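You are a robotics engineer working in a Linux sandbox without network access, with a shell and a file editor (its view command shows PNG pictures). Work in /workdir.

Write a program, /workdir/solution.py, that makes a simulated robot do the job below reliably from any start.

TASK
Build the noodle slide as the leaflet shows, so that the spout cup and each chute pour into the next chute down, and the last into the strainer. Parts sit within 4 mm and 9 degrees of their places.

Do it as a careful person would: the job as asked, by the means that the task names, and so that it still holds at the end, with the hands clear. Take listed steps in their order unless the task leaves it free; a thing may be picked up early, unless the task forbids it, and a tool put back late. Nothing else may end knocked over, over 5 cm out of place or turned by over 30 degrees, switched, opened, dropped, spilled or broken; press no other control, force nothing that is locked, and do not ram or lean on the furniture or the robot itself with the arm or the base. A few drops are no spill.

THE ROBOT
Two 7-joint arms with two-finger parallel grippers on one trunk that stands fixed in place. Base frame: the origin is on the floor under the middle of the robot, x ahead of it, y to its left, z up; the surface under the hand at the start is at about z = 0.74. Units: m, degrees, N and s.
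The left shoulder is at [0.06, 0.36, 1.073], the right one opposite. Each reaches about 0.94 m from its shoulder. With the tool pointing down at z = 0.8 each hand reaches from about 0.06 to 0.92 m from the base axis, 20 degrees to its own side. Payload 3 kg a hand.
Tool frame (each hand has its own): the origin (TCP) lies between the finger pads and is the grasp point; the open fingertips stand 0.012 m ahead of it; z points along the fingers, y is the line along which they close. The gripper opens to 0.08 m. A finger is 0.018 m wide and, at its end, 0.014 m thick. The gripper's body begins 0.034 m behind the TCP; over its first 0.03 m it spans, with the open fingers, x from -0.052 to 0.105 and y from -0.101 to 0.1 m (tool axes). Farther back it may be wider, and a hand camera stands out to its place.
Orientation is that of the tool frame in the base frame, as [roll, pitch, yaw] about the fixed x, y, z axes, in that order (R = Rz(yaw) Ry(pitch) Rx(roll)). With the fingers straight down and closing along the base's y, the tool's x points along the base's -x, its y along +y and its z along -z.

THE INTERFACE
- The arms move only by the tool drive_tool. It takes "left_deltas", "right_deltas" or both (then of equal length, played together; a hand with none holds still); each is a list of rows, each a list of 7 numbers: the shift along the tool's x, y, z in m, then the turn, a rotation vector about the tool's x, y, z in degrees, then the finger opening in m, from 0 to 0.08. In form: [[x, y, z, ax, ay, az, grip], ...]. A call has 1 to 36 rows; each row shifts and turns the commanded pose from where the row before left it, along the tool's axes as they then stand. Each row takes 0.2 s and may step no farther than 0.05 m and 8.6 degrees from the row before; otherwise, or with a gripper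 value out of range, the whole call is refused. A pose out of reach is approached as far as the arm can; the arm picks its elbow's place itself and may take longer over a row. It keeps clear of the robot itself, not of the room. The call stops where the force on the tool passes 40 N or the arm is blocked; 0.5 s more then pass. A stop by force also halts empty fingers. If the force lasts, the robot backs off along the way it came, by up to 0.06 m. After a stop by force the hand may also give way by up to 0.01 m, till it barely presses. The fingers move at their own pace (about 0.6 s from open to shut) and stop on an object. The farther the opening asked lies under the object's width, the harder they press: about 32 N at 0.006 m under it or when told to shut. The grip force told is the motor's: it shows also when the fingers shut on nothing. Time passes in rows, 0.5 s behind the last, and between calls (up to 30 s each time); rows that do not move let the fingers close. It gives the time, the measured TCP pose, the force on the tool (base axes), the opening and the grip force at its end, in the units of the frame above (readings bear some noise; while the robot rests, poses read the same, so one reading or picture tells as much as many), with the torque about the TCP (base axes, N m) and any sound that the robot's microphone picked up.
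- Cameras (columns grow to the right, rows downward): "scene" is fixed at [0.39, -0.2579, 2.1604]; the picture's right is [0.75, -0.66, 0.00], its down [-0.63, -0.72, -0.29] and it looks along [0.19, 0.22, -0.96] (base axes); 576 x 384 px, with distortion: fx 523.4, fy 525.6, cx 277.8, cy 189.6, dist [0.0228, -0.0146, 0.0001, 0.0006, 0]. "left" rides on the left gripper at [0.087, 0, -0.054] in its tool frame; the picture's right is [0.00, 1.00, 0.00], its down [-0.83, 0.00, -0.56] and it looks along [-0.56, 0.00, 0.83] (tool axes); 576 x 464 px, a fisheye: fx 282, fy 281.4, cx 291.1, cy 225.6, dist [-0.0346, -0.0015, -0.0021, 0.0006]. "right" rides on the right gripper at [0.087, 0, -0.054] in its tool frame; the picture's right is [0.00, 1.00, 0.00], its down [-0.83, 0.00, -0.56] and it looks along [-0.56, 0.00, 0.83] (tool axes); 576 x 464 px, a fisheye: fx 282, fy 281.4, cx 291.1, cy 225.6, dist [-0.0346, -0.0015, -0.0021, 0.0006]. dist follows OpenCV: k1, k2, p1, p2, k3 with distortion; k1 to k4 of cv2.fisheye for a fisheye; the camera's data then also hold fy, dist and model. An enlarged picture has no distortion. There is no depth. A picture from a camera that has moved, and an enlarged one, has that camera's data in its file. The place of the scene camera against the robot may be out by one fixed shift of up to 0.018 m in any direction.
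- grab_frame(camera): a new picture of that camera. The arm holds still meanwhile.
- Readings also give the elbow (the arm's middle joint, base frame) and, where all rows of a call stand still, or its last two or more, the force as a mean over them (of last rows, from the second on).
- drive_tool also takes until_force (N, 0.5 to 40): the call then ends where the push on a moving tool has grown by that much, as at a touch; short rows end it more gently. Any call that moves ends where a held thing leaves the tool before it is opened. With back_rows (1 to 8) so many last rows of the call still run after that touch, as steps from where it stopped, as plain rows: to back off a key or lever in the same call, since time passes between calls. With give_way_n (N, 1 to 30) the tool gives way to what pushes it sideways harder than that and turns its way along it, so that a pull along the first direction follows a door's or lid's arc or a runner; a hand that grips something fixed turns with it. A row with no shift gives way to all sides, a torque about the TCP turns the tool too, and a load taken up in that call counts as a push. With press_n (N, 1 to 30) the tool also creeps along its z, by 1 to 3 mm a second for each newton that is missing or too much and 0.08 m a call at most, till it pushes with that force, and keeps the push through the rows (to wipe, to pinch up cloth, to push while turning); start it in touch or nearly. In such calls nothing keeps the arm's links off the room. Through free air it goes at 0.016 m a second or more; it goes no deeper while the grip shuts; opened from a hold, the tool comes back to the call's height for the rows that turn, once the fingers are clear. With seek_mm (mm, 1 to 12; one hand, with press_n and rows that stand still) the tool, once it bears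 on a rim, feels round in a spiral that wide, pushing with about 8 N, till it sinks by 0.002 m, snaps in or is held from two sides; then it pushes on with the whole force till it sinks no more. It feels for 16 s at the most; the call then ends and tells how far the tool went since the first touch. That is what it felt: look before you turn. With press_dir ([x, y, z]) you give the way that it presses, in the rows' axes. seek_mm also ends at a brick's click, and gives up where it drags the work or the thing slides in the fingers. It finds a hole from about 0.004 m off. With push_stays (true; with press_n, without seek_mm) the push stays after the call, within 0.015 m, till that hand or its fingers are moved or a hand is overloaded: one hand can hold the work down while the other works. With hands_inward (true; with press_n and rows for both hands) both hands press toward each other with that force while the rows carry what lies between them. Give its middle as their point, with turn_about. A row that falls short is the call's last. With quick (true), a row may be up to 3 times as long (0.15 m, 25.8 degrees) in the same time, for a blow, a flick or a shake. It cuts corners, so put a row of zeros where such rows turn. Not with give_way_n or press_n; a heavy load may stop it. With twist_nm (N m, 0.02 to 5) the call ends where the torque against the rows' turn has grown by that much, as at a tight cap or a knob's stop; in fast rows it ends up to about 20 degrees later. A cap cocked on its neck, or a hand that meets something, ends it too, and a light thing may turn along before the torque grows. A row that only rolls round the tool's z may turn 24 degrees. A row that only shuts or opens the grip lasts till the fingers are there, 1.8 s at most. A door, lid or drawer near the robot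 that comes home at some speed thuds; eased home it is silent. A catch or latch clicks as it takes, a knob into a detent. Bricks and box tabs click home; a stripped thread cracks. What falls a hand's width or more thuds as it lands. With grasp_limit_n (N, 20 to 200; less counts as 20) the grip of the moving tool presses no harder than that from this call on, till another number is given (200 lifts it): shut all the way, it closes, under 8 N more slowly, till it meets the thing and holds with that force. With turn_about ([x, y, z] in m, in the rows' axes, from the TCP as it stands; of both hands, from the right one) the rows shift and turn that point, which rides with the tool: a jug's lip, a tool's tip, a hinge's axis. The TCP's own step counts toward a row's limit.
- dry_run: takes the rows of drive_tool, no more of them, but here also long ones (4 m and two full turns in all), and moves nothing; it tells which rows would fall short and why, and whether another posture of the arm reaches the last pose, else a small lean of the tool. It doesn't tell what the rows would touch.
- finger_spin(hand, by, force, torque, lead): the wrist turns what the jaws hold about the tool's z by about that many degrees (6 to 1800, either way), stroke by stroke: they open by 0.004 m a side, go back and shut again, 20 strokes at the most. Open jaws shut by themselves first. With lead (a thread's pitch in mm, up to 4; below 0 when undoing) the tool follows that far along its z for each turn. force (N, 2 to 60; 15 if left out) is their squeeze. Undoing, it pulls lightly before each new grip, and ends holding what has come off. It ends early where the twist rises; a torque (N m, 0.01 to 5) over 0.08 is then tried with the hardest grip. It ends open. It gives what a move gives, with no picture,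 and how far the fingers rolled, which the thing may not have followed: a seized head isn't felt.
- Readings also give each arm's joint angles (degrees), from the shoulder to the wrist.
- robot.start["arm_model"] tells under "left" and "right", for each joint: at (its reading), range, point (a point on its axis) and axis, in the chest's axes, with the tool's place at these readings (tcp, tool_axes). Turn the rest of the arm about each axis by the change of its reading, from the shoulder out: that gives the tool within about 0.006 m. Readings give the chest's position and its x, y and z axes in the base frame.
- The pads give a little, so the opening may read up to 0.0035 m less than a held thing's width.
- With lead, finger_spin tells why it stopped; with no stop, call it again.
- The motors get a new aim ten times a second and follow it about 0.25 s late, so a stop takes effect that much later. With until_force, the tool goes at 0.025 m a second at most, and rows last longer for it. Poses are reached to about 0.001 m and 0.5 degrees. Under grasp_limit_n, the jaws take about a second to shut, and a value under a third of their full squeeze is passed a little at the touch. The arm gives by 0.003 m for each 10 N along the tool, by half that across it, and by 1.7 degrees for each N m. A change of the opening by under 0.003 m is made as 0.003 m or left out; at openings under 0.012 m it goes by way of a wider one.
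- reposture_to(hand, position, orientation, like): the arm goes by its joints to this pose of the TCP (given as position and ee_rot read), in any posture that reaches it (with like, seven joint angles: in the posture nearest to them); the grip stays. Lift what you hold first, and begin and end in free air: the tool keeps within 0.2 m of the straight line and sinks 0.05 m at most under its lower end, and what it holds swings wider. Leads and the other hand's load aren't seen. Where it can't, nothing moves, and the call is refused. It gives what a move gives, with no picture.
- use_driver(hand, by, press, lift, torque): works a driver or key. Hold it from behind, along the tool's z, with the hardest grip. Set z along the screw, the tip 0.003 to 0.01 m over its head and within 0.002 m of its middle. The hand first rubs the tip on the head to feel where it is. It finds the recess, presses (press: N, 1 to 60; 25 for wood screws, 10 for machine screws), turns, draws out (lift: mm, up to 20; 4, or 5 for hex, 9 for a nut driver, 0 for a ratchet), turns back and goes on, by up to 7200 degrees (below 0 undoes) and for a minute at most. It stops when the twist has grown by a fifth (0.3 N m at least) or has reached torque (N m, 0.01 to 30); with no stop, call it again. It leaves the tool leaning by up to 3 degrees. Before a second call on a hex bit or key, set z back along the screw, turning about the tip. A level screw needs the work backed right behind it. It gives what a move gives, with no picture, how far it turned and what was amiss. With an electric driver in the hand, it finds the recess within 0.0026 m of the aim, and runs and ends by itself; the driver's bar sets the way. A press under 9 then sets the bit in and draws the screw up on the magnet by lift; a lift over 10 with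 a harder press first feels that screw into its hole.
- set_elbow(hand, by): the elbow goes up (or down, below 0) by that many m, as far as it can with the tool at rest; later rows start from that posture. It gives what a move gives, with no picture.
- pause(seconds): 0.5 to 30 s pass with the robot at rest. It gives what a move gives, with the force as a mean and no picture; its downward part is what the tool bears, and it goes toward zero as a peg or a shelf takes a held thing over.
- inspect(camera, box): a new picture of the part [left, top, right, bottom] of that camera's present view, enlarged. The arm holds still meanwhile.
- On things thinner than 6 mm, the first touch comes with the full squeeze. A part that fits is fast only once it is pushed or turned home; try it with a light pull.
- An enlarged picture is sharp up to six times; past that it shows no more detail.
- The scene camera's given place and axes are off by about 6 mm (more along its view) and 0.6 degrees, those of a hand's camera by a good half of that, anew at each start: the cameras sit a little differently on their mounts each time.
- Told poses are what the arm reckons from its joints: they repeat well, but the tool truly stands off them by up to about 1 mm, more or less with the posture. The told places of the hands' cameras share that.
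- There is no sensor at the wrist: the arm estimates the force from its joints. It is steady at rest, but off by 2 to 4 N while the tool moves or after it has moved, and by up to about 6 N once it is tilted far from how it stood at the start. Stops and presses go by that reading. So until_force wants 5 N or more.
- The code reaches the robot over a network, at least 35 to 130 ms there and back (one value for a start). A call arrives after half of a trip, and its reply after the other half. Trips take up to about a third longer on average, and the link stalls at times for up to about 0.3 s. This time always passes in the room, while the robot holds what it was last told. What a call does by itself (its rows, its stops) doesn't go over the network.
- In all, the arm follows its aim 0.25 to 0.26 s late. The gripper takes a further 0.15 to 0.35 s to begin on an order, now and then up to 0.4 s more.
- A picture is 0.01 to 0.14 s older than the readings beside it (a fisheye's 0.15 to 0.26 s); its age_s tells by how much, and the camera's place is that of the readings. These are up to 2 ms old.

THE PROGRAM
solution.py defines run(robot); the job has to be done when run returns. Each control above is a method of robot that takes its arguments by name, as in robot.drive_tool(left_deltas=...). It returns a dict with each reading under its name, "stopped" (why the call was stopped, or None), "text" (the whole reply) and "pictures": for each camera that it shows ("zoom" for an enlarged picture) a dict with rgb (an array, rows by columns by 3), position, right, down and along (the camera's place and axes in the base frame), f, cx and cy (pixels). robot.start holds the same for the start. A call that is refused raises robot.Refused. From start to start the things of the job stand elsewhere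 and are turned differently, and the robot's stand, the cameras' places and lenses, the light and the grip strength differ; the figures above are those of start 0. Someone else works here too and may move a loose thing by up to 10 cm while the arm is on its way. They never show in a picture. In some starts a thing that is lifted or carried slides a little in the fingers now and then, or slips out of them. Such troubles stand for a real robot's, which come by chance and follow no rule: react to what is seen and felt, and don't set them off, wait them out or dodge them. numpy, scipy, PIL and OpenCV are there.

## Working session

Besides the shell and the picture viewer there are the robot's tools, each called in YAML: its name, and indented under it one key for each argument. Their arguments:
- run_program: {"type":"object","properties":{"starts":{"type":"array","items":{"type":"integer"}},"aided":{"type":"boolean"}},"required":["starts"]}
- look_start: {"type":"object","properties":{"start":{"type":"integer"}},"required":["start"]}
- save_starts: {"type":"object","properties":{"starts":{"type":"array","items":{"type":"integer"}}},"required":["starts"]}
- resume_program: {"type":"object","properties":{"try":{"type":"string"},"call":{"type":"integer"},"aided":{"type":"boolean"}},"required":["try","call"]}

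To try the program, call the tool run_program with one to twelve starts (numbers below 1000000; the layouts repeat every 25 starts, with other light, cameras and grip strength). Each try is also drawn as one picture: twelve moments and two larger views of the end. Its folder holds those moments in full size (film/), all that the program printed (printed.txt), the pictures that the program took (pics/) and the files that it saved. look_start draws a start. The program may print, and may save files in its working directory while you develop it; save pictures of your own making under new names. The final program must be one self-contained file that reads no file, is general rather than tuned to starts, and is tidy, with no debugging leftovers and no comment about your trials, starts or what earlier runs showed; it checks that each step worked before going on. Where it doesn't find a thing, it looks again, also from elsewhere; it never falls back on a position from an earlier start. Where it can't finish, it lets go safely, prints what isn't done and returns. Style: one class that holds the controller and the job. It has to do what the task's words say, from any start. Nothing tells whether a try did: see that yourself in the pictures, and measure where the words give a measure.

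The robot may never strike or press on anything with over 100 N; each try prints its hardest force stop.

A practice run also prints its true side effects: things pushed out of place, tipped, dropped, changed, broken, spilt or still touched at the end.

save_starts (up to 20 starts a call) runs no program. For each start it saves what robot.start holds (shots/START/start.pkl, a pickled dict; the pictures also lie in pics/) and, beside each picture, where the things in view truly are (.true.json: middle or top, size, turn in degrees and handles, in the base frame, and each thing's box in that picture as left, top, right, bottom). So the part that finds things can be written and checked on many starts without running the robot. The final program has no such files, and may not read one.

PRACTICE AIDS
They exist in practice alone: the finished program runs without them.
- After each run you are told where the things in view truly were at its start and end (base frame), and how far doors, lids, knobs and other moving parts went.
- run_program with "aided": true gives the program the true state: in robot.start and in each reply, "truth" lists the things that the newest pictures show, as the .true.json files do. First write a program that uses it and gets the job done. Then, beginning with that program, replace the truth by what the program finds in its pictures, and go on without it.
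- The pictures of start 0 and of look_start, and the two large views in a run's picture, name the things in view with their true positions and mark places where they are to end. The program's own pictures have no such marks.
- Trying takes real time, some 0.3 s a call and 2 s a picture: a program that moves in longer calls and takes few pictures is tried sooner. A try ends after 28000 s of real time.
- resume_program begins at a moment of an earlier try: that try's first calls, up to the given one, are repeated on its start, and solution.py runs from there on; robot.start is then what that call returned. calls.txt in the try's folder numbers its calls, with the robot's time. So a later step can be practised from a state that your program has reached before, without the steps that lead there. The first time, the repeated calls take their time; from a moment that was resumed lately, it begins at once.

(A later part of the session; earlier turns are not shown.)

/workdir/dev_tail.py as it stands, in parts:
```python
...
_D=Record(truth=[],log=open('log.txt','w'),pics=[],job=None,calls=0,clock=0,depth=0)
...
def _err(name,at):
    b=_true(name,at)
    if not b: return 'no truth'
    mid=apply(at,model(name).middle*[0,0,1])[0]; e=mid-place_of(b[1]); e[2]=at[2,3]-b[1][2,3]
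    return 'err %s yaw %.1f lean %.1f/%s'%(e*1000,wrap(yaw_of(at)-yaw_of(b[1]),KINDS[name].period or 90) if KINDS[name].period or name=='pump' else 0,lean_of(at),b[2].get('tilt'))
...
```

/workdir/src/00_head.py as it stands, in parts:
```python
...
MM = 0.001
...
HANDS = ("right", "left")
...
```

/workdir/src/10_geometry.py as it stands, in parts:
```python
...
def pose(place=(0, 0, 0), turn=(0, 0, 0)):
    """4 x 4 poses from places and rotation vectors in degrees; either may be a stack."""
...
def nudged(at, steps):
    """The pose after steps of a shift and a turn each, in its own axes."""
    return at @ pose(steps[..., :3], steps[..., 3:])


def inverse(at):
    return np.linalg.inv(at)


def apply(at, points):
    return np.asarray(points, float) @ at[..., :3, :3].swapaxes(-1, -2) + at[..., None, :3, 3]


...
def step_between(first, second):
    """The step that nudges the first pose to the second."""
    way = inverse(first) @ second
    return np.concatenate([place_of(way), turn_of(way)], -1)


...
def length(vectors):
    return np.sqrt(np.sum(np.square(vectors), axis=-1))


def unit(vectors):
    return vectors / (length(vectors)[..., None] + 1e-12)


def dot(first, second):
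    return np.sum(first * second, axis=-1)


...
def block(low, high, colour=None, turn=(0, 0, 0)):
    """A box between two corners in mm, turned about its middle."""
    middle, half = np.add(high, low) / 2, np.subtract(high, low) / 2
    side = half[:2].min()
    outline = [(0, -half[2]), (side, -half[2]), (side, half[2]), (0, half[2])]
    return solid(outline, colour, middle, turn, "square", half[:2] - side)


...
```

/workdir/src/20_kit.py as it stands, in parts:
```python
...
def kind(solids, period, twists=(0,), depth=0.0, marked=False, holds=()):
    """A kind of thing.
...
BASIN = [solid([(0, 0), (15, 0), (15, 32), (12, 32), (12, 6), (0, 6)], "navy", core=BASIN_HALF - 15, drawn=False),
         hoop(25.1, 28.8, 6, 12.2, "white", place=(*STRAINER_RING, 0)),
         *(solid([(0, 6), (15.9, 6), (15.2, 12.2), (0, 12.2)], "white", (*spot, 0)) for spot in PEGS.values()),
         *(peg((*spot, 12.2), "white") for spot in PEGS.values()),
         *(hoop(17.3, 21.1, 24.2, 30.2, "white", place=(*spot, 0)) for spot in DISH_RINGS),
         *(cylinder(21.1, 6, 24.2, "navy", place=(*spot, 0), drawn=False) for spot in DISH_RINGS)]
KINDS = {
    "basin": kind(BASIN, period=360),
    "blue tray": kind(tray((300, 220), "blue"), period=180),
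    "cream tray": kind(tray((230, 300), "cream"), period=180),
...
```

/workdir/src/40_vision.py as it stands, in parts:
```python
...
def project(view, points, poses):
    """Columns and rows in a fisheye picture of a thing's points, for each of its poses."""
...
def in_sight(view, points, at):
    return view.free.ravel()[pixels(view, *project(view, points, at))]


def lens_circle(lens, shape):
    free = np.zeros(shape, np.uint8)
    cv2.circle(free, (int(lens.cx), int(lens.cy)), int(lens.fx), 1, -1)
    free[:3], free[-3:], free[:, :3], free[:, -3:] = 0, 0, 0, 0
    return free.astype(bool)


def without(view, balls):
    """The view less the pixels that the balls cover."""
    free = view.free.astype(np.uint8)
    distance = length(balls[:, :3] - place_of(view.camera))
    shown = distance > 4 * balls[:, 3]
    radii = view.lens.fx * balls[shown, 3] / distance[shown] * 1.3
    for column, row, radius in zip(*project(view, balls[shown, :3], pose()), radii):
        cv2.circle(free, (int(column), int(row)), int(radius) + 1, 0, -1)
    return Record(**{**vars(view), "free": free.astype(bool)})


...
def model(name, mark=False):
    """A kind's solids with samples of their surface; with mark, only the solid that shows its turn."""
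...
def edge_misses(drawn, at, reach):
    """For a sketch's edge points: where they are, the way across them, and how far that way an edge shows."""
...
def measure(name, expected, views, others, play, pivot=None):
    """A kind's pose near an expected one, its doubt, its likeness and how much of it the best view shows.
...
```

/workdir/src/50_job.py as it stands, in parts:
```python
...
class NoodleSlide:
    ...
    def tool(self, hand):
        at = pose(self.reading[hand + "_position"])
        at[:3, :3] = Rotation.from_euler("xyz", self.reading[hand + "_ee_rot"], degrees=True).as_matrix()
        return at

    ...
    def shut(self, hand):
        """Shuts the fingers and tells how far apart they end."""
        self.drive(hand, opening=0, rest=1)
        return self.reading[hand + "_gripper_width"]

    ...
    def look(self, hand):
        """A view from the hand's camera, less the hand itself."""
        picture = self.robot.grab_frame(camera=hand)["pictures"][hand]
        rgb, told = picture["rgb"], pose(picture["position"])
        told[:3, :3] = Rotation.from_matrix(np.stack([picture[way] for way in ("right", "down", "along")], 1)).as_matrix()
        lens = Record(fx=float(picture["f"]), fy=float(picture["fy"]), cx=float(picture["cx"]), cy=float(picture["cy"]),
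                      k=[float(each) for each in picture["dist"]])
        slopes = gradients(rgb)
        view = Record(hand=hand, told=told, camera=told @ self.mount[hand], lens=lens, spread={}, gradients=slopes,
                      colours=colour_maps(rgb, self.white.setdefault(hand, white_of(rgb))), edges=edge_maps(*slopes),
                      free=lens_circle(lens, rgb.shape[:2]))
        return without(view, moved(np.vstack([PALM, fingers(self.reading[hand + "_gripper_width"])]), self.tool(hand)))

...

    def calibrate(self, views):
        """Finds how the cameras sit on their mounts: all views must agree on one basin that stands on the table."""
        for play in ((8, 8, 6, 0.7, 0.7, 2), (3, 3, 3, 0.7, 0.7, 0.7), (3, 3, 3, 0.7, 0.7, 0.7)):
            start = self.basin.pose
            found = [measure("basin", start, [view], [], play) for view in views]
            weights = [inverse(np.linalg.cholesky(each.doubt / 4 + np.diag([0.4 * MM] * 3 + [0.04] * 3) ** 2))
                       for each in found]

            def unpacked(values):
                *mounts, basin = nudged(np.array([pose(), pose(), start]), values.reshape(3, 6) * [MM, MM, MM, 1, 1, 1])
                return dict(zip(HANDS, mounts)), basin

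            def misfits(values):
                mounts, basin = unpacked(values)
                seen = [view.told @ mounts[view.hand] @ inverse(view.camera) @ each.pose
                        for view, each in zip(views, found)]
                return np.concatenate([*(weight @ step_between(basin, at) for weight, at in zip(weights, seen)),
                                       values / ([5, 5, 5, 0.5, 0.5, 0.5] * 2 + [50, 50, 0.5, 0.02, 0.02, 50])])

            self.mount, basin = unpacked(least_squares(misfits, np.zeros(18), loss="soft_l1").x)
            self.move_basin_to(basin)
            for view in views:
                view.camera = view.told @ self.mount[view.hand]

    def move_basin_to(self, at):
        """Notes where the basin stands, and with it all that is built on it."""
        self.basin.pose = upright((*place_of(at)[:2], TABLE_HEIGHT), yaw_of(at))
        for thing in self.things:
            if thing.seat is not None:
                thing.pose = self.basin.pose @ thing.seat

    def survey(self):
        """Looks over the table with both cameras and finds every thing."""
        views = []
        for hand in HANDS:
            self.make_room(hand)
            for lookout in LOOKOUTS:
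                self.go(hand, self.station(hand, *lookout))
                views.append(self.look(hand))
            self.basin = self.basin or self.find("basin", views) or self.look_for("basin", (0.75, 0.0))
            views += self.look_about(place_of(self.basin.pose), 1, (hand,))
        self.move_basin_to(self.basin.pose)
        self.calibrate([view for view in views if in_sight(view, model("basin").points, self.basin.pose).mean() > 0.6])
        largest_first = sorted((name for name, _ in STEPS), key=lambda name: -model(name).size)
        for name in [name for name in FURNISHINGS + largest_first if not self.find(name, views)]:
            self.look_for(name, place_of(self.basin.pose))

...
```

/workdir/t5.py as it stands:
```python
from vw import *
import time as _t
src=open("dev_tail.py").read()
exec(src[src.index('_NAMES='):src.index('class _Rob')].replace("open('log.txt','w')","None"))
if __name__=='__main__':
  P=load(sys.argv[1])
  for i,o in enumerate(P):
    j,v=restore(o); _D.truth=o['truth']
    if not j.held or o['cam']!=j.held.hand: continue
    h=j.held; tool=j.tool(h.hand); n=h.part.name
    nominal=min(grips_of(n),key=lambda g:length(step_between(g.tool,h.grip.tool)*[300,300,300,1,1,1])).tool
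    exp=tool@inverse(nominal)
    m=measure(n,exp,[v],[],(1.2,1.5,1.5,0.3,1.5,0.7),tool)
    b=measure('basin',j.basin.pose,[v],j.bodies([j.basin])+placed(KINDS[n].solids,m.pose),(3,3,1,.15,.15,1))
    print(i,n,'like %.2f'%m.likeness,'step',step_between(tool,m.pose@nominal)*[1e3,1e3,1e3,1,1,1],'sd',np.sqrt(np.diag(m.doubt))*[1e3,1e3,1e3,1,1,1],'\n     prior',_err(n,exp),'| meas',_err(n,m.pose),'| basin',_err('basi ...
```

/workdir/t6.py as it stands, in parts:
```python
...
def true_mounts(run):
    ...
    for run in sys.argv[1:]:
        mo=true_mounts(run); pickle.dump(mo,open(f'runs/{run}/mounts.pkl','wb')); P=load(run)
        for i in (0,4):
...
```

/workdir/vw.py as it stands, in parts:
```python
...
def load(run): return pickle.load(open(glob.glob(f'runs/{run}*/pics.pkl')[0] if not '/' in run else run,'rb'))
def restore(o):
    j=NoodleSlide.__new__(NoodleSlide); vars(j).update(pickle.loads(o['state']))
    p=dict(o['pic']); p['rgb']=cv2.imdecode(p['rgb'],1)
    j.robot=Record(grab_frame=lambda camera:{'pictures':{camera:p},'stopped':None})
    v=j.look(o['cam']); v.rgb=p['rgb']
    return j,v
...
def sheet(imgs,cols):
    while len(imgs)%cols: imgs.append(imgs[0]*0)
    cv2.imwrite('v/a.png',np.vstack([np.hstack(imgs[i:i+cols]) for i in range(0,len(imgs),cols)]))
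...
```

View /workdir/v/a.png

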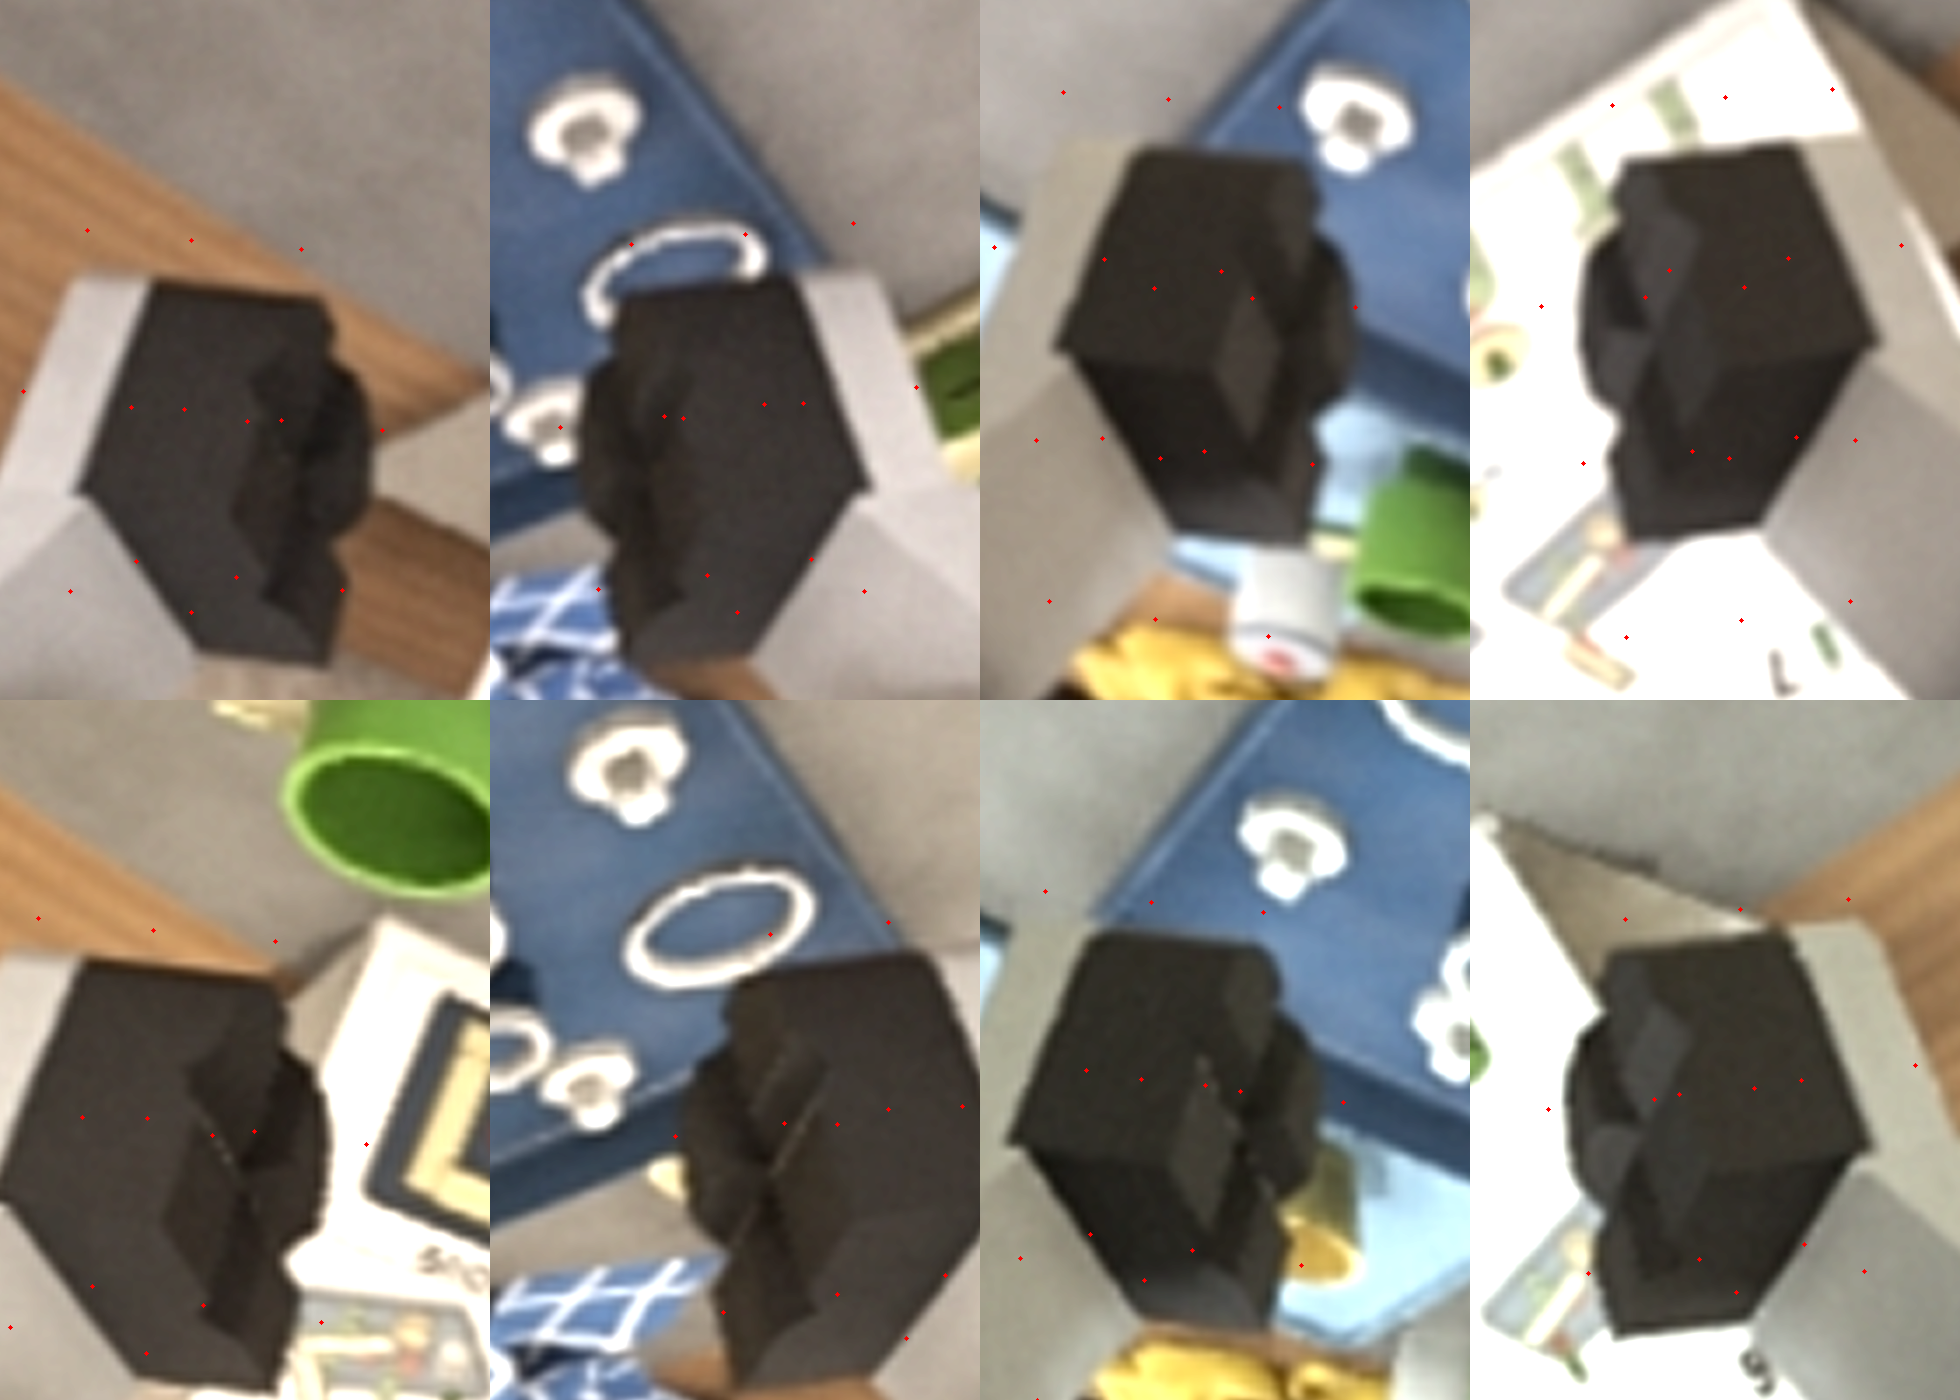

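```bash
cd /workdir; python3 - <<'E'
from t6 import *
mo=true_mounts('017_start4'); pickle.dump(mo,open('runs/017_start4/mounts.pkl','wb'))
E
cat > t7.py <<'E'
from t6 import *
runs=sys.argv[1:]
views=[]
for run in runs:
    P=load(run); mo=pickle.load(open(f'runs/{run}/mounts.pkl','rb'))
    for i in range(8):
        j,v=restore(P[i]); v.camera=v.told@mo[v.hand]; v.free=lens_circle(v.lens,v.free.shape); v.tool=j.tool(v.hand); v.key=(run,v.hand); views.append(v)
def lines(p):
    a,b,y1,z0,z1=p
    L=[]
    for s in(-1,1):
        L+=[((a,s*42,z1),(a,s*(y1-1),z1)),((a,s*y1,z1-1),(a,s*y1,z0+1)),((a-1,s*y1,z0),(b+1,s*y1,z0)),((b,s*42,z0),(b,s*(y1-1),z0)),((a,s*43,z0),(a,s*(y1-1),z0))]
    return np.array(L)*MM
def sk(v,p):
    L=lines(p); t=np.linspace(0,1,8)[:,None,None]
    pts=(L[:,0]*(1-t)+L[:,1]*t).transpose(1,0,2).reshape(-1,3); tan=np.repeat(unit(L[:,1]-L[:,0]),8,0)
    return Record(view=v,points=pts,tangents=tan)
p=np.array([6,-6,49,-4,12.])
def show(p):
    imgs=[]
    for v in views[::4][:4]:
        S=5
        img=cv2.resize(v.rgb[...,::-1].copy(),None,fx=S,fy=S,interpolation=cv2.INTER_CUBIC); img=np.clip(img*1.5,0,255).astype(np.uint8)
        for c,r in zip(*project(v,sk(v,p).points,v.tool)): cv2.circle(img,(int((c+.5)*S),int((r+.5)*S)),2,(0,0,255),-1)
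        cx=int(v.lens.cx); imgs.append(np.hstack([img[280*S:380*S,(cx-150)*S:(cx-90)*S],img[280*S:380*S,(cx+90)*S:(cx+150)*S]]))
    sheet(imgs,2)
for reach in (2,1.5,1,.8,.8):
    A=[];B=[];W=[]
    for v in views:
        d=sk(v,p); base=apply(v.tool,d.points)
        pts,ac,miss,w=edge_misses(d,v.tool,reach*MM)
        idx=[np.argmin(length(base-q)) for q in pts]
        J=np.stack([dot((apply(v.tool,sk(v,p+e).points)-base)[idx],ac) for e in np.eye(5)],1)
        A.append(J*w[:,None]**.5);B.append(miss*w**.5)
    A=np.vstack(A)[:,:4];B=np.concatenate(B); dp=np.linalg.lstsq(A,B,rcond=None)[0]; p[:4]+=dp; print(p,len(B),np.std(B-A@dp)*1000)
show(p)
E
python3 t7.py 017_start0 017_start9 017_start4
```

```text
017_start4 right 14 [ 3.42 -0.18  1.82  0.05  0.35  0.07] sd [0.32 0.27 0.34 0.04 0.05 0.08] rms 0.99 online [ 3.58 -0.98  2.34  0.06  0.12  0.35]
017_start4 left 15 [ 3.11 -4.68  0.23 -0.04  0.46  0.15] sd [0.33 0.33 0.37 0.06 0.06 0.08] rms 1.12 online [ 3.57 -5.39  0.01 -0.12  0.35  0.5 ]
[ 5.76 -5.77 49.58 -4.06 12.  ] 1274 0.27913565103475174
[ 5.64 -5.72 49.96 -4.04 12.  ] 1215 0.21909642573623817
[ 5.54 -5.76 50.15 -4.   12.  ] 1056 0.15073367237272517
[ 5.45 -5.83 50.27 -3.95 12.  ] 895 0.12278106332825524
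[ 5.31 -5.97 50.41 -3.86 12.  ] 926 0.12134809282813275
```

View /workdir/v/a.png

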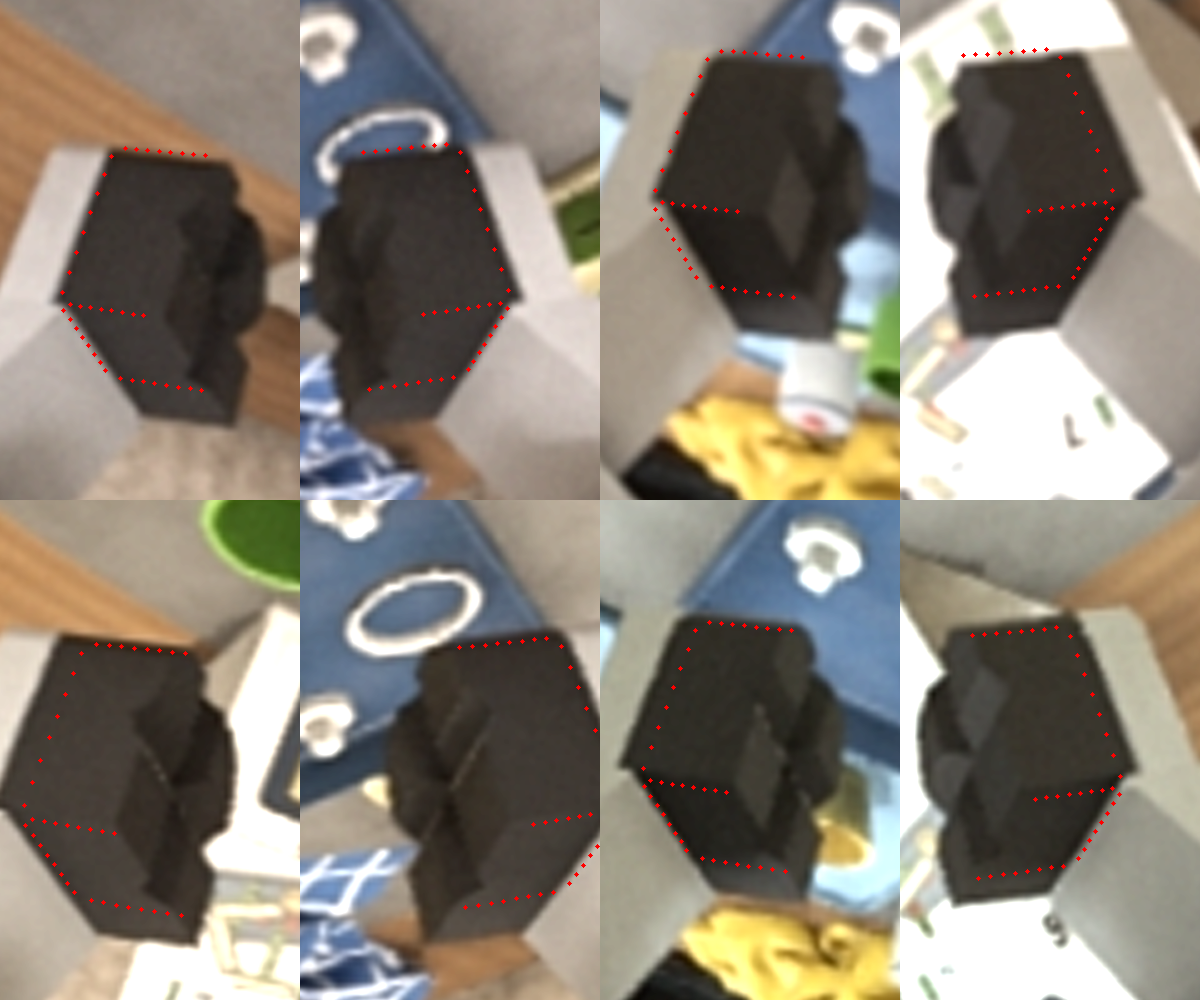

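```bash
cd /workdir; cat > t7.py <<'E'
from t6 import *
runs=sys.argv[1:]
views=[]
for run in runs:
    P=load(run); mo=pickle.load(open(f'runs/{run}/mounts.pkl','rb'))
    for i in range(8):
        j,v=restore(P[i]); v.camera=v.told@mo[v.hand]; v.free=lens_circle(v.lens,v.free.shape); v.tool=j.tool(v.hand); v.key=(run,v.hand); views.append(v); v.w=j.reading[v.hand+'_gripper_width']
keys=sorted({v.key for v in views}); print([v.w for v in views])
def lines(p):
    a,b,y1,z0,z1=p
    L=[]
    for s in(-1,1):
        L+=[((a,s*42,z1),(a,s*(y1-1),z1)),((a,s*y1,z1-1),(a,s*y1,z0+1)),((a-1,s*y1,z0),(b+1,s*y1,z0)),((b,s*42,z0),(b,s*(y1-1),z0)),((a,s*43,z0),(a,s*(y1-1),z0))]
    return np.array(L)*MM
def sk(v,p):
    L=lines(p); t=np.linspace(0,1,8)[:,None,None]
    pts=(L[:,0]*(1-t)+L[:,1]*t).transpose(1,0,2).reshape(-1,3); tan=np.repeat(unit(L[:,1]-L[:,0]),8,0)
    return Record(view=v,points=pts,tangents=tan)
p=np.array([9,-9,49,-6,9.]); off={k:np.zeros(3) for k in keys}
T=lambda v:v.tool@pose(off[v.key]*MM)
def show(p):
    imgs=[]
    for v in views[::4][:6]:
        S=4
        img=cv2.resize(v.rgb[...,::-1].copy(),None,fx=S,fy=S,interpolation=cv2.INTER_CUBIC); img=np.clip(img*1.5,0,255).astype(np.uint8)
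        for c,r in zip(*project(v,sk(v,p).points,T(v))): cv2.circle(img,(int((c+.5)*S),int((r+.5)*S)),1,(0,0,255),-1)
        cx=int(v.lens.cx); imgs.append(np.hstack([img[280*S:380*S,(cx-155)*S:(cx-90)*S],img[280*S:380*S,(cx+90)*S:(cx+155)*S]]))
    sheet(imgs,3)
for reach in (3,3,2,2,1.5,1,1,.8,.8,.8):
    A=[];B=[];W=[]
    for v in views:
        d=sk(v,p); base=apply(T(v),d.points)
        pts,ac,miss,w=edge_misses(d,T(v),reach*MM)
        idx=[np.argmin(length(base-q)) for q in pts]
        J=np.stack([dot((apply(T(v),sk(v,p+e).points)-base)[idx],ac) for e in np.eye(5)[1:]],1)
        K=np.zeros((len(J),3*len(keys))); k=keys.index(v.key); K[:,3*k:3*k+3]=ac@v.tool[:3,:3]*MM
        A.append(np.hstack([J,K])*w[:,None]**.5);B.append(miss*w**.5)
    n=3*len(keys)
    A.append(np.hstack([np.zeros((n,4)),np.eye(n)*MM*.1])); B.append(-np.concatenate([off[k] for k in keys])*MM*.1)
    A=np.vstack(A);B=np.concatenate(B); dp=np.linalg.lstsq(A,B,rcond=None)[0]; p[1:]+=dp[:4]
    for i,k in enumerate(keys): off[k]+=dp[4+3*i:7+3*i]
    print(p,len(B),np.std(B-A@dp)*1000)
print(off)
show(p)
E
python3 t7.py 017_start0 017_start9 017_start4
```

```text
[0.08, 0.08, 0.08, 0.08, 0.08, 0.08, 0.08, 0.08, 0.0801, 0.0801, 0.0801, 0.0801, 0.0801, 0.0801, 0.0801, 0.0801, 0.08, 0.08, 0.08, 0.08, 0.08, 0.08, 0.08, 0.08]
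[  9.   -11.    53.5   -1.47  14.6 ] 1666 0.24266274499349552
[  9.   -11.96  55.64   0.69  17.2 ] 1627 0.27780908923962144
[  9.   -11.41  53.97  -0.84  15.09] 1531 0.23898696097232452
[  9.   -11.54  54.16  -0.64  15.33] 1576 0.23067414550960444
[  9.   -11.09  52.86  -1.86  13.7 ] 1556 0.19580149330338997
[  9.   -10.5   51.26  -3.37  11.7 ] 1567 0.1437786245986831
[  9.   -10.5   51.26  -3.37  11.71] 1615 0.1402560942605527
[  9.   -10.27  50.57  -4.01  10.86] 1549 0.11791919511066662
[  9.   -10.28  50.55  -4.02  10.84] 1557 0.11598303239015739
[  9.   -10.3   50.55  -4.01  10.85] 1558 0.115391997996628
{('017_start0', 'left'): array([-3.21,  1.94,  0.15]), ('017_start0', 'right'): array([-3.09,  0.18,  0.34]), ('017_start4', 'left'): array([-2.05, -0.33, -0.28]), ('017_start4', 'right'): array([-2.42,  0.13, -0.52]), ('017_start9', 'left'): array([-0.8 ,  0.19,  0.26]), ('017_start9', 'right'): array([-1.44, -0.61,  0.05])}
```

View /workdir/v/a.png

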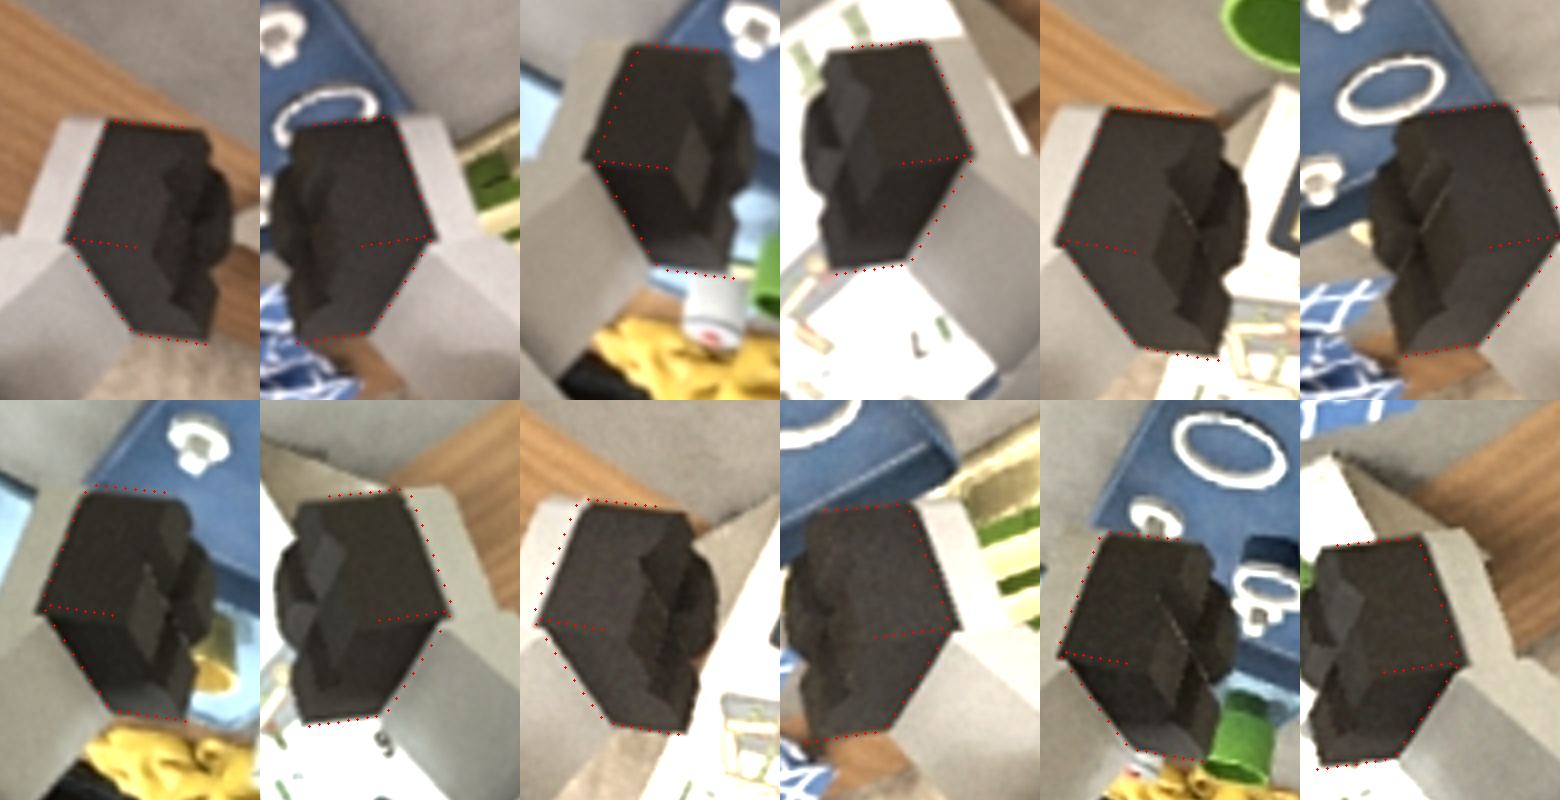

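```bash
cd /workdir; cat > t7.py <<'E'
from t6 import *
runs=sys.argv[1:]
views=[]
for run in runs:
    P=load(run); mo=pickle.load(open(f'runs/{run}/mounts.pkl','rb'))
    for i in range(len(P)):
        j,v=restore(P[i])
        if j.held: continue
        v.camera=v.told@mo[v.hand]; v.free=lens_circle(v.lens,v.free.shape); v.tool=j.tool(v.hand); v.key=(run,v.hand); views.append(v); v.w=j.reading[v.hand+'_gripper_width']*1000
        v.colours=v.edges=None
keys=sorted({v.key for v in views}); print(sorted({round(v.w) for v in views}))
def lines(p,w):
    a,y1,z0,z1=p; b=-a
    L=[]; y0=w/2; y1=y0+y1
    for s in(-1,1):
        L+=[((a,s*(y0+2),z1),(a,s*(y1-1),z1)),((a,s*y1,z1-1),(a,s*y1,z0+1)),((a-1,s*y1,z0),(b+1,s*y1,z0)),((b,s*(y0+2),z0),(b,s*(y1-1),z0)),((a,s*(y0+3),z0),(a,s*(y1-1),z0))]
    return np.array(L)*MM
def sk(v,p):
    L=lines(p,v.w); t=np.linspace(0,1,8)[:,None,None]
    pts=(L[:,0]*(1-t)+L[:,1]*t).transpose(1,0,2).reshape(-1,3); tan=np.repeat(unit(L[:,1]-L[:,0]),8,0)
    return Record(view=v,points=pts,tangents=tan)
p=np.array([9.3,9,-6,8.7]); off={k:np.zeros(6) for k in keys}
T=lambda v:v.tool@pose(off[v.key][:3]*MM,off[v.key][3:])
pri=np.array([.1,.1,.1,3,3,3])*MM
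for reach in (3,3,2,2,1.5,1,1,.8,.8,.8,.8):
    A=[];B=[];W=[]
    for v in views:
        d=sk(v,p); base=apply(T(v),d.points)
        pts,ac,miss,w=edge_misses(d,T(v),reach*MM)
        idx=[np.argmin(length(base-q)) for q in pts]
        J=np.stack([dot((apply(T(v),sk(v,p+e).points)-base)[idx],ac) for e in np.eye(4)],1)
        K=np.zeros((len(J),6*len(keys))); k=keys.index(v.key); al=ac@v.tool[:3,:3]; K[:,6*k:6*k+6]=np.hstack([al*MM,np.radians(np.cross(d.points[idx],al))])
        A.append(np.hstack([J,K])*w[:,None]**.5);B.append(miss*w**.5)
    n=6*len(keys); pr=np.tile(pri,len(keys))
    A.append(np.hstack([np.zeros((n,4)),np.diag(pr)])); B.append(-np.concatenate([off[k] for k in keys])*pr)
    A=np.vstack(A);B=np.concatenate(B); dp=np.linalg.lstsq(A,B,rcond=None)[0]; p+=dp[:4]
    for i,k in enumerate(keys): off[k]+=dp[4+6*i:10+6*i]
print(p,len(B),np.std(B-A@dp)*1000)
for k in keys: print(k,off[k])
E
python3 t7.py 017_start0 017_start9 017_start4
```

```text
[18, 22, 30, 33, 54, 61, 62, 64, 72, 80]
[ 9.19  9.08 -5.51  9.16] 5810 0.12229287625581414
('017_start0', 'left') [-1.13  1.41 -0.28 -0.04  0.05 -0.07]
('017_start0', 'right') [-0.86  0.3   0.28  0.04  0.03  0.05]
('017_start4', 'left') [ 0.12 -0.12 -0.27  0.05  0.07 -0.  ]
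('017_start4', 'right') [-0.64  0.64 -0.38  0.26  0.06 -0.1 ]
('017_start9', 'left') [ 0.5  -0.35  0.41  0.04  0.05 -0.09]
('017_start9', 'right') [ 0.36 -0.61  0.25  0.02  0.03 -0.03]
```

```bash
cd /workdir; grep "END" runs/017_start0/log.txt runs/017_start4/log.txt | sed 's/  */ /g' | cut -d' ' -f5-; grep -v "PIC\|find (" runs/017_start4/log.txt | sed 's/ sd \[[^]]*\]//; s/found \[[^]]*\] \[[^]]*\]//; s/stop: None \[\]//; s/cpu.*//; s/  */ /g' | cut -c1-200 | sed -n 1,50p
```

```text
END pump [-0.3 0.1 0. ] yaw -3.0 tilt 0
END strainer [-1.9 -0. 0. ] yaw 0 tilt 0
END dish [0.8 1.2 0. ] yaw 0 tilt 0
END dish [0.7 0.7 0. ] yaw 0 tilt 0
END shortest pillar [-0.1 0.6 0. ] yaw 0.0 tilt 0
END chute [-0.1 -0. 0. ] yaw 0.0 tilt 0
END short pillar [-0.5 -0.1 0. ] yaw 1.0 tilt 0
END chute [ 0.1 -0. 0. ] yaw 0.9999999999999716 tilt 0
END tall pillar [0.2 0.7 0. ] yaw 0.0 tilt 0
END chute [0.2 1.3 0. ] yaw 1.0 tilt 0
END tallest pillar [-1. -0.2 0. ] yaw 0.0 tilt 0
END spout cup [-0.4 -0.4 0. ] yaw -1.0 tilt 0
END lid [-0. -0.2 -0.2] yaw 0 tilt 0
END pump [ 1.3 -0.1 0. ] yaw -2.0 tilt 0
END strainer [0.1 1.6 0. ] yaw 0 tilt 0
END dish [ 1.1 -0.8 0. ] yaw 0 tilt 0
END dish [-0.6 1. 0. ] yaw 0 tilt 0
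END shortest pillar [-0.5 1.1 0. ] yaw 0.0 tilt 0
END chute [0.4 0.4 0. ] yaw 0.0 tilt 0
END short pillar [-1.3 -0.9 0. ] yaw 0.0 tilt 0
END chute [-0.7 0.1 0. ] yaw -1.0000000000000284 tilt 0
END tall pillar [-0.1 -1.1 0. ] yaw -1.0 tilt 0
END chute [ 0.9 -0.5 0. ] yaw -1.0 tilt 0
END tallest pillar [ 1.2 -0.8 0. ] yaw -1.0 tilt 0
END spout cup [0.8 0. 0. ] yaw -1.0 tilt 0
END lid [ 0.2 0.2 -0.2] yaw 0 tilt 0
 18 35.4 73 calibrate (8, [array([ 3.6, -1. , 2.3, 0.6, 1.2, 3.5]), array([ 3.6, -5.4, 0. , -1.2, 3.5, 5. ])], 'err [-1.3 -1.2 0. ] yaw -0.4 lean 0.0/0') 
 18 35.4 111 best_basin_shift [-101.1 0. 0. ] 
 21 69.2 149 measure basin like 0.59 share 0.93 step [-0.6 -0. -0.2 0. 0. -0. ] err [-1.4 -0.6 -0.2] yaw -0.4 lean 0.0/0
 22 72.3 153 drive right 4 {'until_force': 7} [630.6 -80.3 768. ] F [ 0.1 -0.3 0.1] w 0.0222 
 24 79.1 169 drive right 3 {'until_force': 25} [530.1 -80.2 768.3] F [-0.3 0.3 -0.6] w 0.0027 
 26 81.9 176 measure basin like 0.61 share 0.93 step [ 0.5 -0.8 -0.3 0.1 -0. -0.4] err [-1.4 -0.9 -0.3] yaw 0.1 lean 0.1/0
 26 81.9 177 plan pump right final=True effort 0.0 tilt 0 open 62/44 along 0 
 28 85.9 185 measure pump like 0.38 share 0.85 step [ 1.2 -0.3 -0.1 -0. -0. 0. ] err [-0.3 -1.1 0.4] yaw -13.9 lean 0.0/0
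 29 89.2 190 drive right 4 {'until_force': 7} [ 768.5 -455.4 784.7] F [-0.6 0.7 1.8] w 0.0624 
 31 92.1 197 fetch w 44.1 err [ 0.1 -0.8 0.7] yaw -13.8 lean 0.1/0 
 31 92.1 197 plan pump right final=True effort 0.0 tilt 0 open 62/44 along 1 
 33 96.2 208 measure pump like 0.41 share 0.70 step [-0.2 0. -0.8 0.5 0.3 0. ] err [-0.8 -0.3 -0.4] yaw -14.0 lean 0.5/1
 33 96.2 208 measure basin like 0.50 share 0.75 step [-0.3 -0.7 -0.2 -0. -0.1 -0.2] err [-2.1 -0.7 -0.2] yaw -0.1 lean 0.1/0
 35 98.9 213 drive right 1 {'until_force': 6} [637.2 34.3 804.7] F [-0.7 0.7 0.2] w 0.0441 stop: stopped in row 1 (right hand): the force on the tool changed by as much as was asked; the commanded pos
 36 99.9 216 drive right 2 {'press_n': 7} [637.1 34.2 804.7] F [-1.3 1.4 5. ] w 0.0441 
 37 101.2 218 drive right 2 {'press_n': 7} [637.4 34.4 805.1] F [-2.5 0.3 6.8] w 0.0441 
 38 102.2 220 drive right 2 {'press_n': 7} [637. 34.2 805.6] F [-1.4 0.2 6.9] w 0.0441 
 39 103.2 223 drive right 2 {'press_n': 7} [637. 34.1 805.9] F [-1.4 -0.1 6.7] w 0.0441 
 40 104.2 225 drive right 2 {'press_n': 7} [637. 34.1 806.1] F [1.8 1.2 5. ] w 0.0441 
 41 105.3 228 drive right 2 {'press_n': 7} [637.1 33.9 806.2] F [-1. -0.9 5.7] w 0.0441 
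 42 106.3 230 drive right 2 {'press_n': 7} [637.2 33.9 806.2] F [-1.9 0.9 7.4] w 0.0441 
 43 107.3 233 drive right 2 {'press_n': 7} [637.3 34.2 806.2] F [ 0.1 -0.8 4.6] w 0.0441 
 44 108.3 235 drive right 2 {'press_n': 7} [637.5 33.8 806.1] F [-1.3 0.4 5.7] w 0.0441 
 45 109.3 238 drive right 2 {'press_n': 7} [637.4 34.1 806. ] F [-1.1 -1.3 5.7] w 0.0441 
 46 110.4 241 drive right 2 {'press_n': 7} [637.4 34. 805.8] F [0.9 0.3 5.5] w 0.0441 
 47 111.4 243 drive right 2 {'press_n': 7} [637.6 34.2 805.5] F [ 0. -1.2 8.1] w 0.0441 
 48 112.4 245 drive right 2 {'press_n': 7} [637.2 33.9 805.2] F [1.9 1.1 4.8] w 0.0441 
 49 113.4 247 drive right 2 {'press_n': 7} [637.4 33.9 804.6] F [0.6 1.3 4.6] w 0.0441 
 50 114.5 250 drive right 2 {'press_n': 7} [637.3 33.8 804.1] F [1.7 0.8 5.1] w 0.0441 
 51 115.5 253 drive right 2 {'press_n': 7} [636.8 33.4 800.2] F [1.1 1.1 0.4] w 0.0441 
 52 116.9 255 drive right 4 {'press_n': 7} [636.7 33.6 793.9] F [-0.6 0.1 -0.6] w 0.0441 
 52 116.9 255 lower twist 75 gap 1.0 err [ 0.8 0.5 -0.3] yaw 0.9 lean 0.1/1 
 54 118.7 260 measure basin like 0.35 share 0.65 step [ 0.5 -0.1 -0. 0. 0. 0.5] err [-1.2 -0.1 -0. ] yaw -0.6 lean 0.0/0
 54 118.7 260 measure pump like 0.46 share 1.00 step [-0. 0.3 0. 0.4 0.2 -1. ] err [-1.1 0.1 0. ] yaw -14.6 lean 0.4/0
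 54 118.7 260 deliver 
 54 118.7 260 take_step ==== pump err [-1.2 0. 0. ] yaw 1.4 lean 0.0/0 
 54 118.7 260 plan strainer right final=True effort 0.0 tilt 0 open 80/62 along 0 
 56 122.3 268 measure strainer like 0.64 share 0.90 step [ 0.3 1.1 0.1 -0. 0. -0. ] err [-0.6 0.2 -1.2] yaw 0.0 lean 0.0/0
 57 125.5 272 drive right 4 {'until_force': 7} [ 672.6 -287.3 782.2] F [1.2 0.7 0.9] w 0.08 
 59 128.5 278 fetch w 60.5 err [-0. 0.2 -0.8] yaw 0.0 lean 0.3/0 
 59 128.5 278 plan strainer right final=True effort 0.0 tilt -0 open 80/62 along 0 
 61 132.0 290 measure strainer like 0.54 share 0.77 step [0.1 0.2 0.9 0.5 0.7 0. ] err [-0.1 -0.7 0.1] yaw 0.0 lean 0.9/1
 61 132.0 290 measure basin like 0.41 share 0.26 step [ 0.3 0.5 -0.2 -0. -0.1 0.1] err [-0.7 -0.3 -0.2] yaw -0.5 lean 0.1/0
 63 134.7 296 drive right 1 {'until_force': 6} [571.5 -20.6 784.3] F [0.6 0.3 0.9] w 0.0597 stop: stopped in row 1 (right hand): the force on the tool changed by as much as was asked; the commanded po
 63 134.7 296 lower twist 0 gap -0.4 err [-0.3 -1.4 -0.2] yaw 0.0 lean 0.1/0 
 65 136.7 301 measure basin like 0.48 share 0.64 step [-0. -0.3 -0.1 0. -0.2 -0.1] err [-0.9 -0.3 -0.1] yaw -0.6 lean 0.2/0
 65 136.7 301 measure strainer like 0.62 share 1.00 step [-0.6 -0.1 -0.3 -0.3 -0.1 -0.2] err [-0.5 -0.6 -0.3] yaw 0.0 lean 0.3/0
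 65 136.7 301 deliver 
 65 136.7 301 take_step ==== strainer err [-0.4 -1.2 0. ] yaw 0.0 lean 0.0/0 
 65 136.7 301 plan dish right final=True effort 0.0 tilt -10 open 61/43 along 0 
```

```bash
cd /workdir; python3 - <<'E'
import re
def sub(f,a,b):
    s=open(f).read(); assert s.count(a)==1,(f,a,s.count(a)); open(f,'w').write(s.replace(a,b))
sub('src/20_kit.py','''    "basin": kind(BASIN, period=360),
''','''    "open pads": kind([block((-9.2, 43.5, -5.5), (9.2, 49.1, 9.2), "dark"),
                       block((-9.2, -49.1, -5.5), (9.2, -43.5, 9.2), "dark")], period=180),
    "basin": kind(BASIN, period=360),
''')
s=open('src/50_job.py').read()
a=s.index('    def calibrate(self'); b=s.index('    def move_basin_to')
s=s[:a]+'''    def calibrate(self, views):
        """Finds how the cameras sit on their mounts: each must see its own open pads, and all the same basin."""
        of_basin = [view for view in views if in_sight(view, model("basin").points, self.basin.pose).mean() > 0.6]
        for play in ((8, 8, 6, 0.7, 0.7, 2), (3, 3, 3, 0.7, 0.7, 0.7), (3, 3, 3, 0.7, 0.7, 0.7)):
            start = self.basin.pose
            sightings = [(view, None, measure("basin", start, [view], [], play)) for view in of_basin]
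            sightings += [(view, view.tool, measure("open pads", view.tool, [unmasked(view)], [], play, view.tool))
                          for view in views]
            floors = [np.diag([(0.6 if tool is None else 0.2) * MM] * 3 + [0.04] * 3) ** 2 for _, tool, _ in sightings]
            weights = [inverse(np.linalg.cholesky(found.doubt / 4 + floor)) for (_, _, found), floor in zip(sightings, floors)]

            def unpacked(values):
                *mounts, basin = nudged(np.array([pose(), pose(), start]), values.reshape(3, 6) * [MM, MM, MM, 1, 1, 1])
                return dict(zip(HANDS, mounts)), basin

            def misfits(values):
                mounts, basin = unpacked(values)
                steps = [step_between(basin if tool is None else tool,
                                      view.told @ mounts[view.hand] @ inverse(view.camera) @ found.pose)
                         for view, tool, found in sightings]
                return np.concatenate([*map(np.dot, weights, steps),
                                       values / ([5, 5, 5, 0.5, 0.5, 0.5] * 2 + [50, 50, 0.5, 0.02, 0.02, 50])])

            self.mount, basin = unpacked(least_squares(misfits, np.zeros(18), loss="soft_l1").x)
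            self.move_basin_to(basin)
            for view in views:
                view.camera = view.told @ self.mount[view.hand]

'''+s[b:]
s=s.replace('''self.calibrate([view for view in views if in_sight(view, model("basin").points, self.basin.pose).mean() > 0.6])''','self.calibrate(views)')
s=s.replace('''view = Record(hand=hand, told=told,''','''view = Record(hand=hand, tool=self.tool(hand), told=told,''')
open('src/50_job.py','w').write(s)
sub('src/40_vision.py','''def without(view, balls):''','''def unmasked(view):
    return Record(**{**vars(view), "free": lens_circle(view.lens, view.free.shape)})


def without(view, balls):''')
E
cat > t8.py <<'E'
from t6 import *
ref={'017_start0':dict(left=[-1.13,1.41,-.28,-.04,.05,-.07],right=[-.86,.3,.28,.04,.03,.05]),'017_start4':dict(left=[.12,-.12,-.27,.05,.07,0],right=[-.64,.64,-.38,.26,.06,-.1]),'017_start9':dict(left=[.5,-.35,.41,.04,.05,-.09],right=[.36,-.61,.25,.02,.03,-.03])}
for run in sys.argv[1:]:
    P=load(run); views=[restore(o)[1] for o in P[:8]]; j=restore(P[7])[0]; mo=pickle.load(open(f'runs/{run}/mounts.pkl','rb'))
    t=time.time(); j.calibrate(views); _D.truth=P[7]['truth']
    print(run,time.time()-t,_err('basin',j.basin.pose))
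    for v in views[::4]:
        r=np.array(ref[run][v.hand]); seen=v.camera@inverse(v.told@mo[v.hand])@v.tool@pose(r[:3]*MM,r[3:])
        print('  ',v.hand,step_between(pose(),j.mount[v.hand])*[1e3,1e3,1e3,1,1,1],'tool seen off by',step_between(v.tool,seen)*[1e3,1e3,1e3,1,1,1])
E
python3 t8.py 017_start0 017_start4 017_start9
```

```text
Traceback (most recent call last):
  File "/workdir/t8.py", line 5, in <module>
    t=time.time(); j.calibrate(views); _D.truth=P[7]['truth']
                                       ^^
NameError: name '_D' is not defined
```

```bash
cd /workdir; sed -i 's/^from t6 import \*/from t6 import *\nfrom t5 import _D,_true,_err/' t8.py; python3 t8.py 017_start0 017_start4 017_start9
```

```text
017_start0 2.7197844982147217 err [-0.25 -0.07  0.  ] yaw 0.1 lean 0.0/0
   right [ 2.55 -4.94 -2.35 -0.36 -0.23  0.41] tool seen off by [-0.02  0.08 -0.04  0.06 -0.1   0.05]
   left [-1.55  4.   -4.2  -0.19  0.55  0.13] tool seen off by [ 0.41 -0.71 -0.49 -0.15 -0.07 -0.17]
017_start4 2.4758121967315674 err [-0.94 -1.13  0.  ] yaw -0.4 lean 0.0/0
   right [ 4.09 -1.12  1.26  0.02  0.11  0.45] tool seen off by [ 0.45  0.64 -0.37  0.25  0.03  0.35]
   left [ 4.06 -4.79  0.45 -0.09  0.22  0.43] tool seen off by [ 0.06  0.23 -0.11  0.1   0.02  0.37]
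017_start9 2.4342074394226074 err [-0.19  0.12  0.  ] yaw -0.3 lean 0.0/0
   right [-0.33 -0.48  8.77 -0.24 -0.17  0.19] tool seen off by [ 0.38  0.13 -0.36  0.08  0.07  0.09]
   left [ 1.78  0.66 -0.08 -0.09  0.09  0.19] tool seen off by [-0.38 -1.08 -0.12 -0.12  0.01  0.1 ]
```

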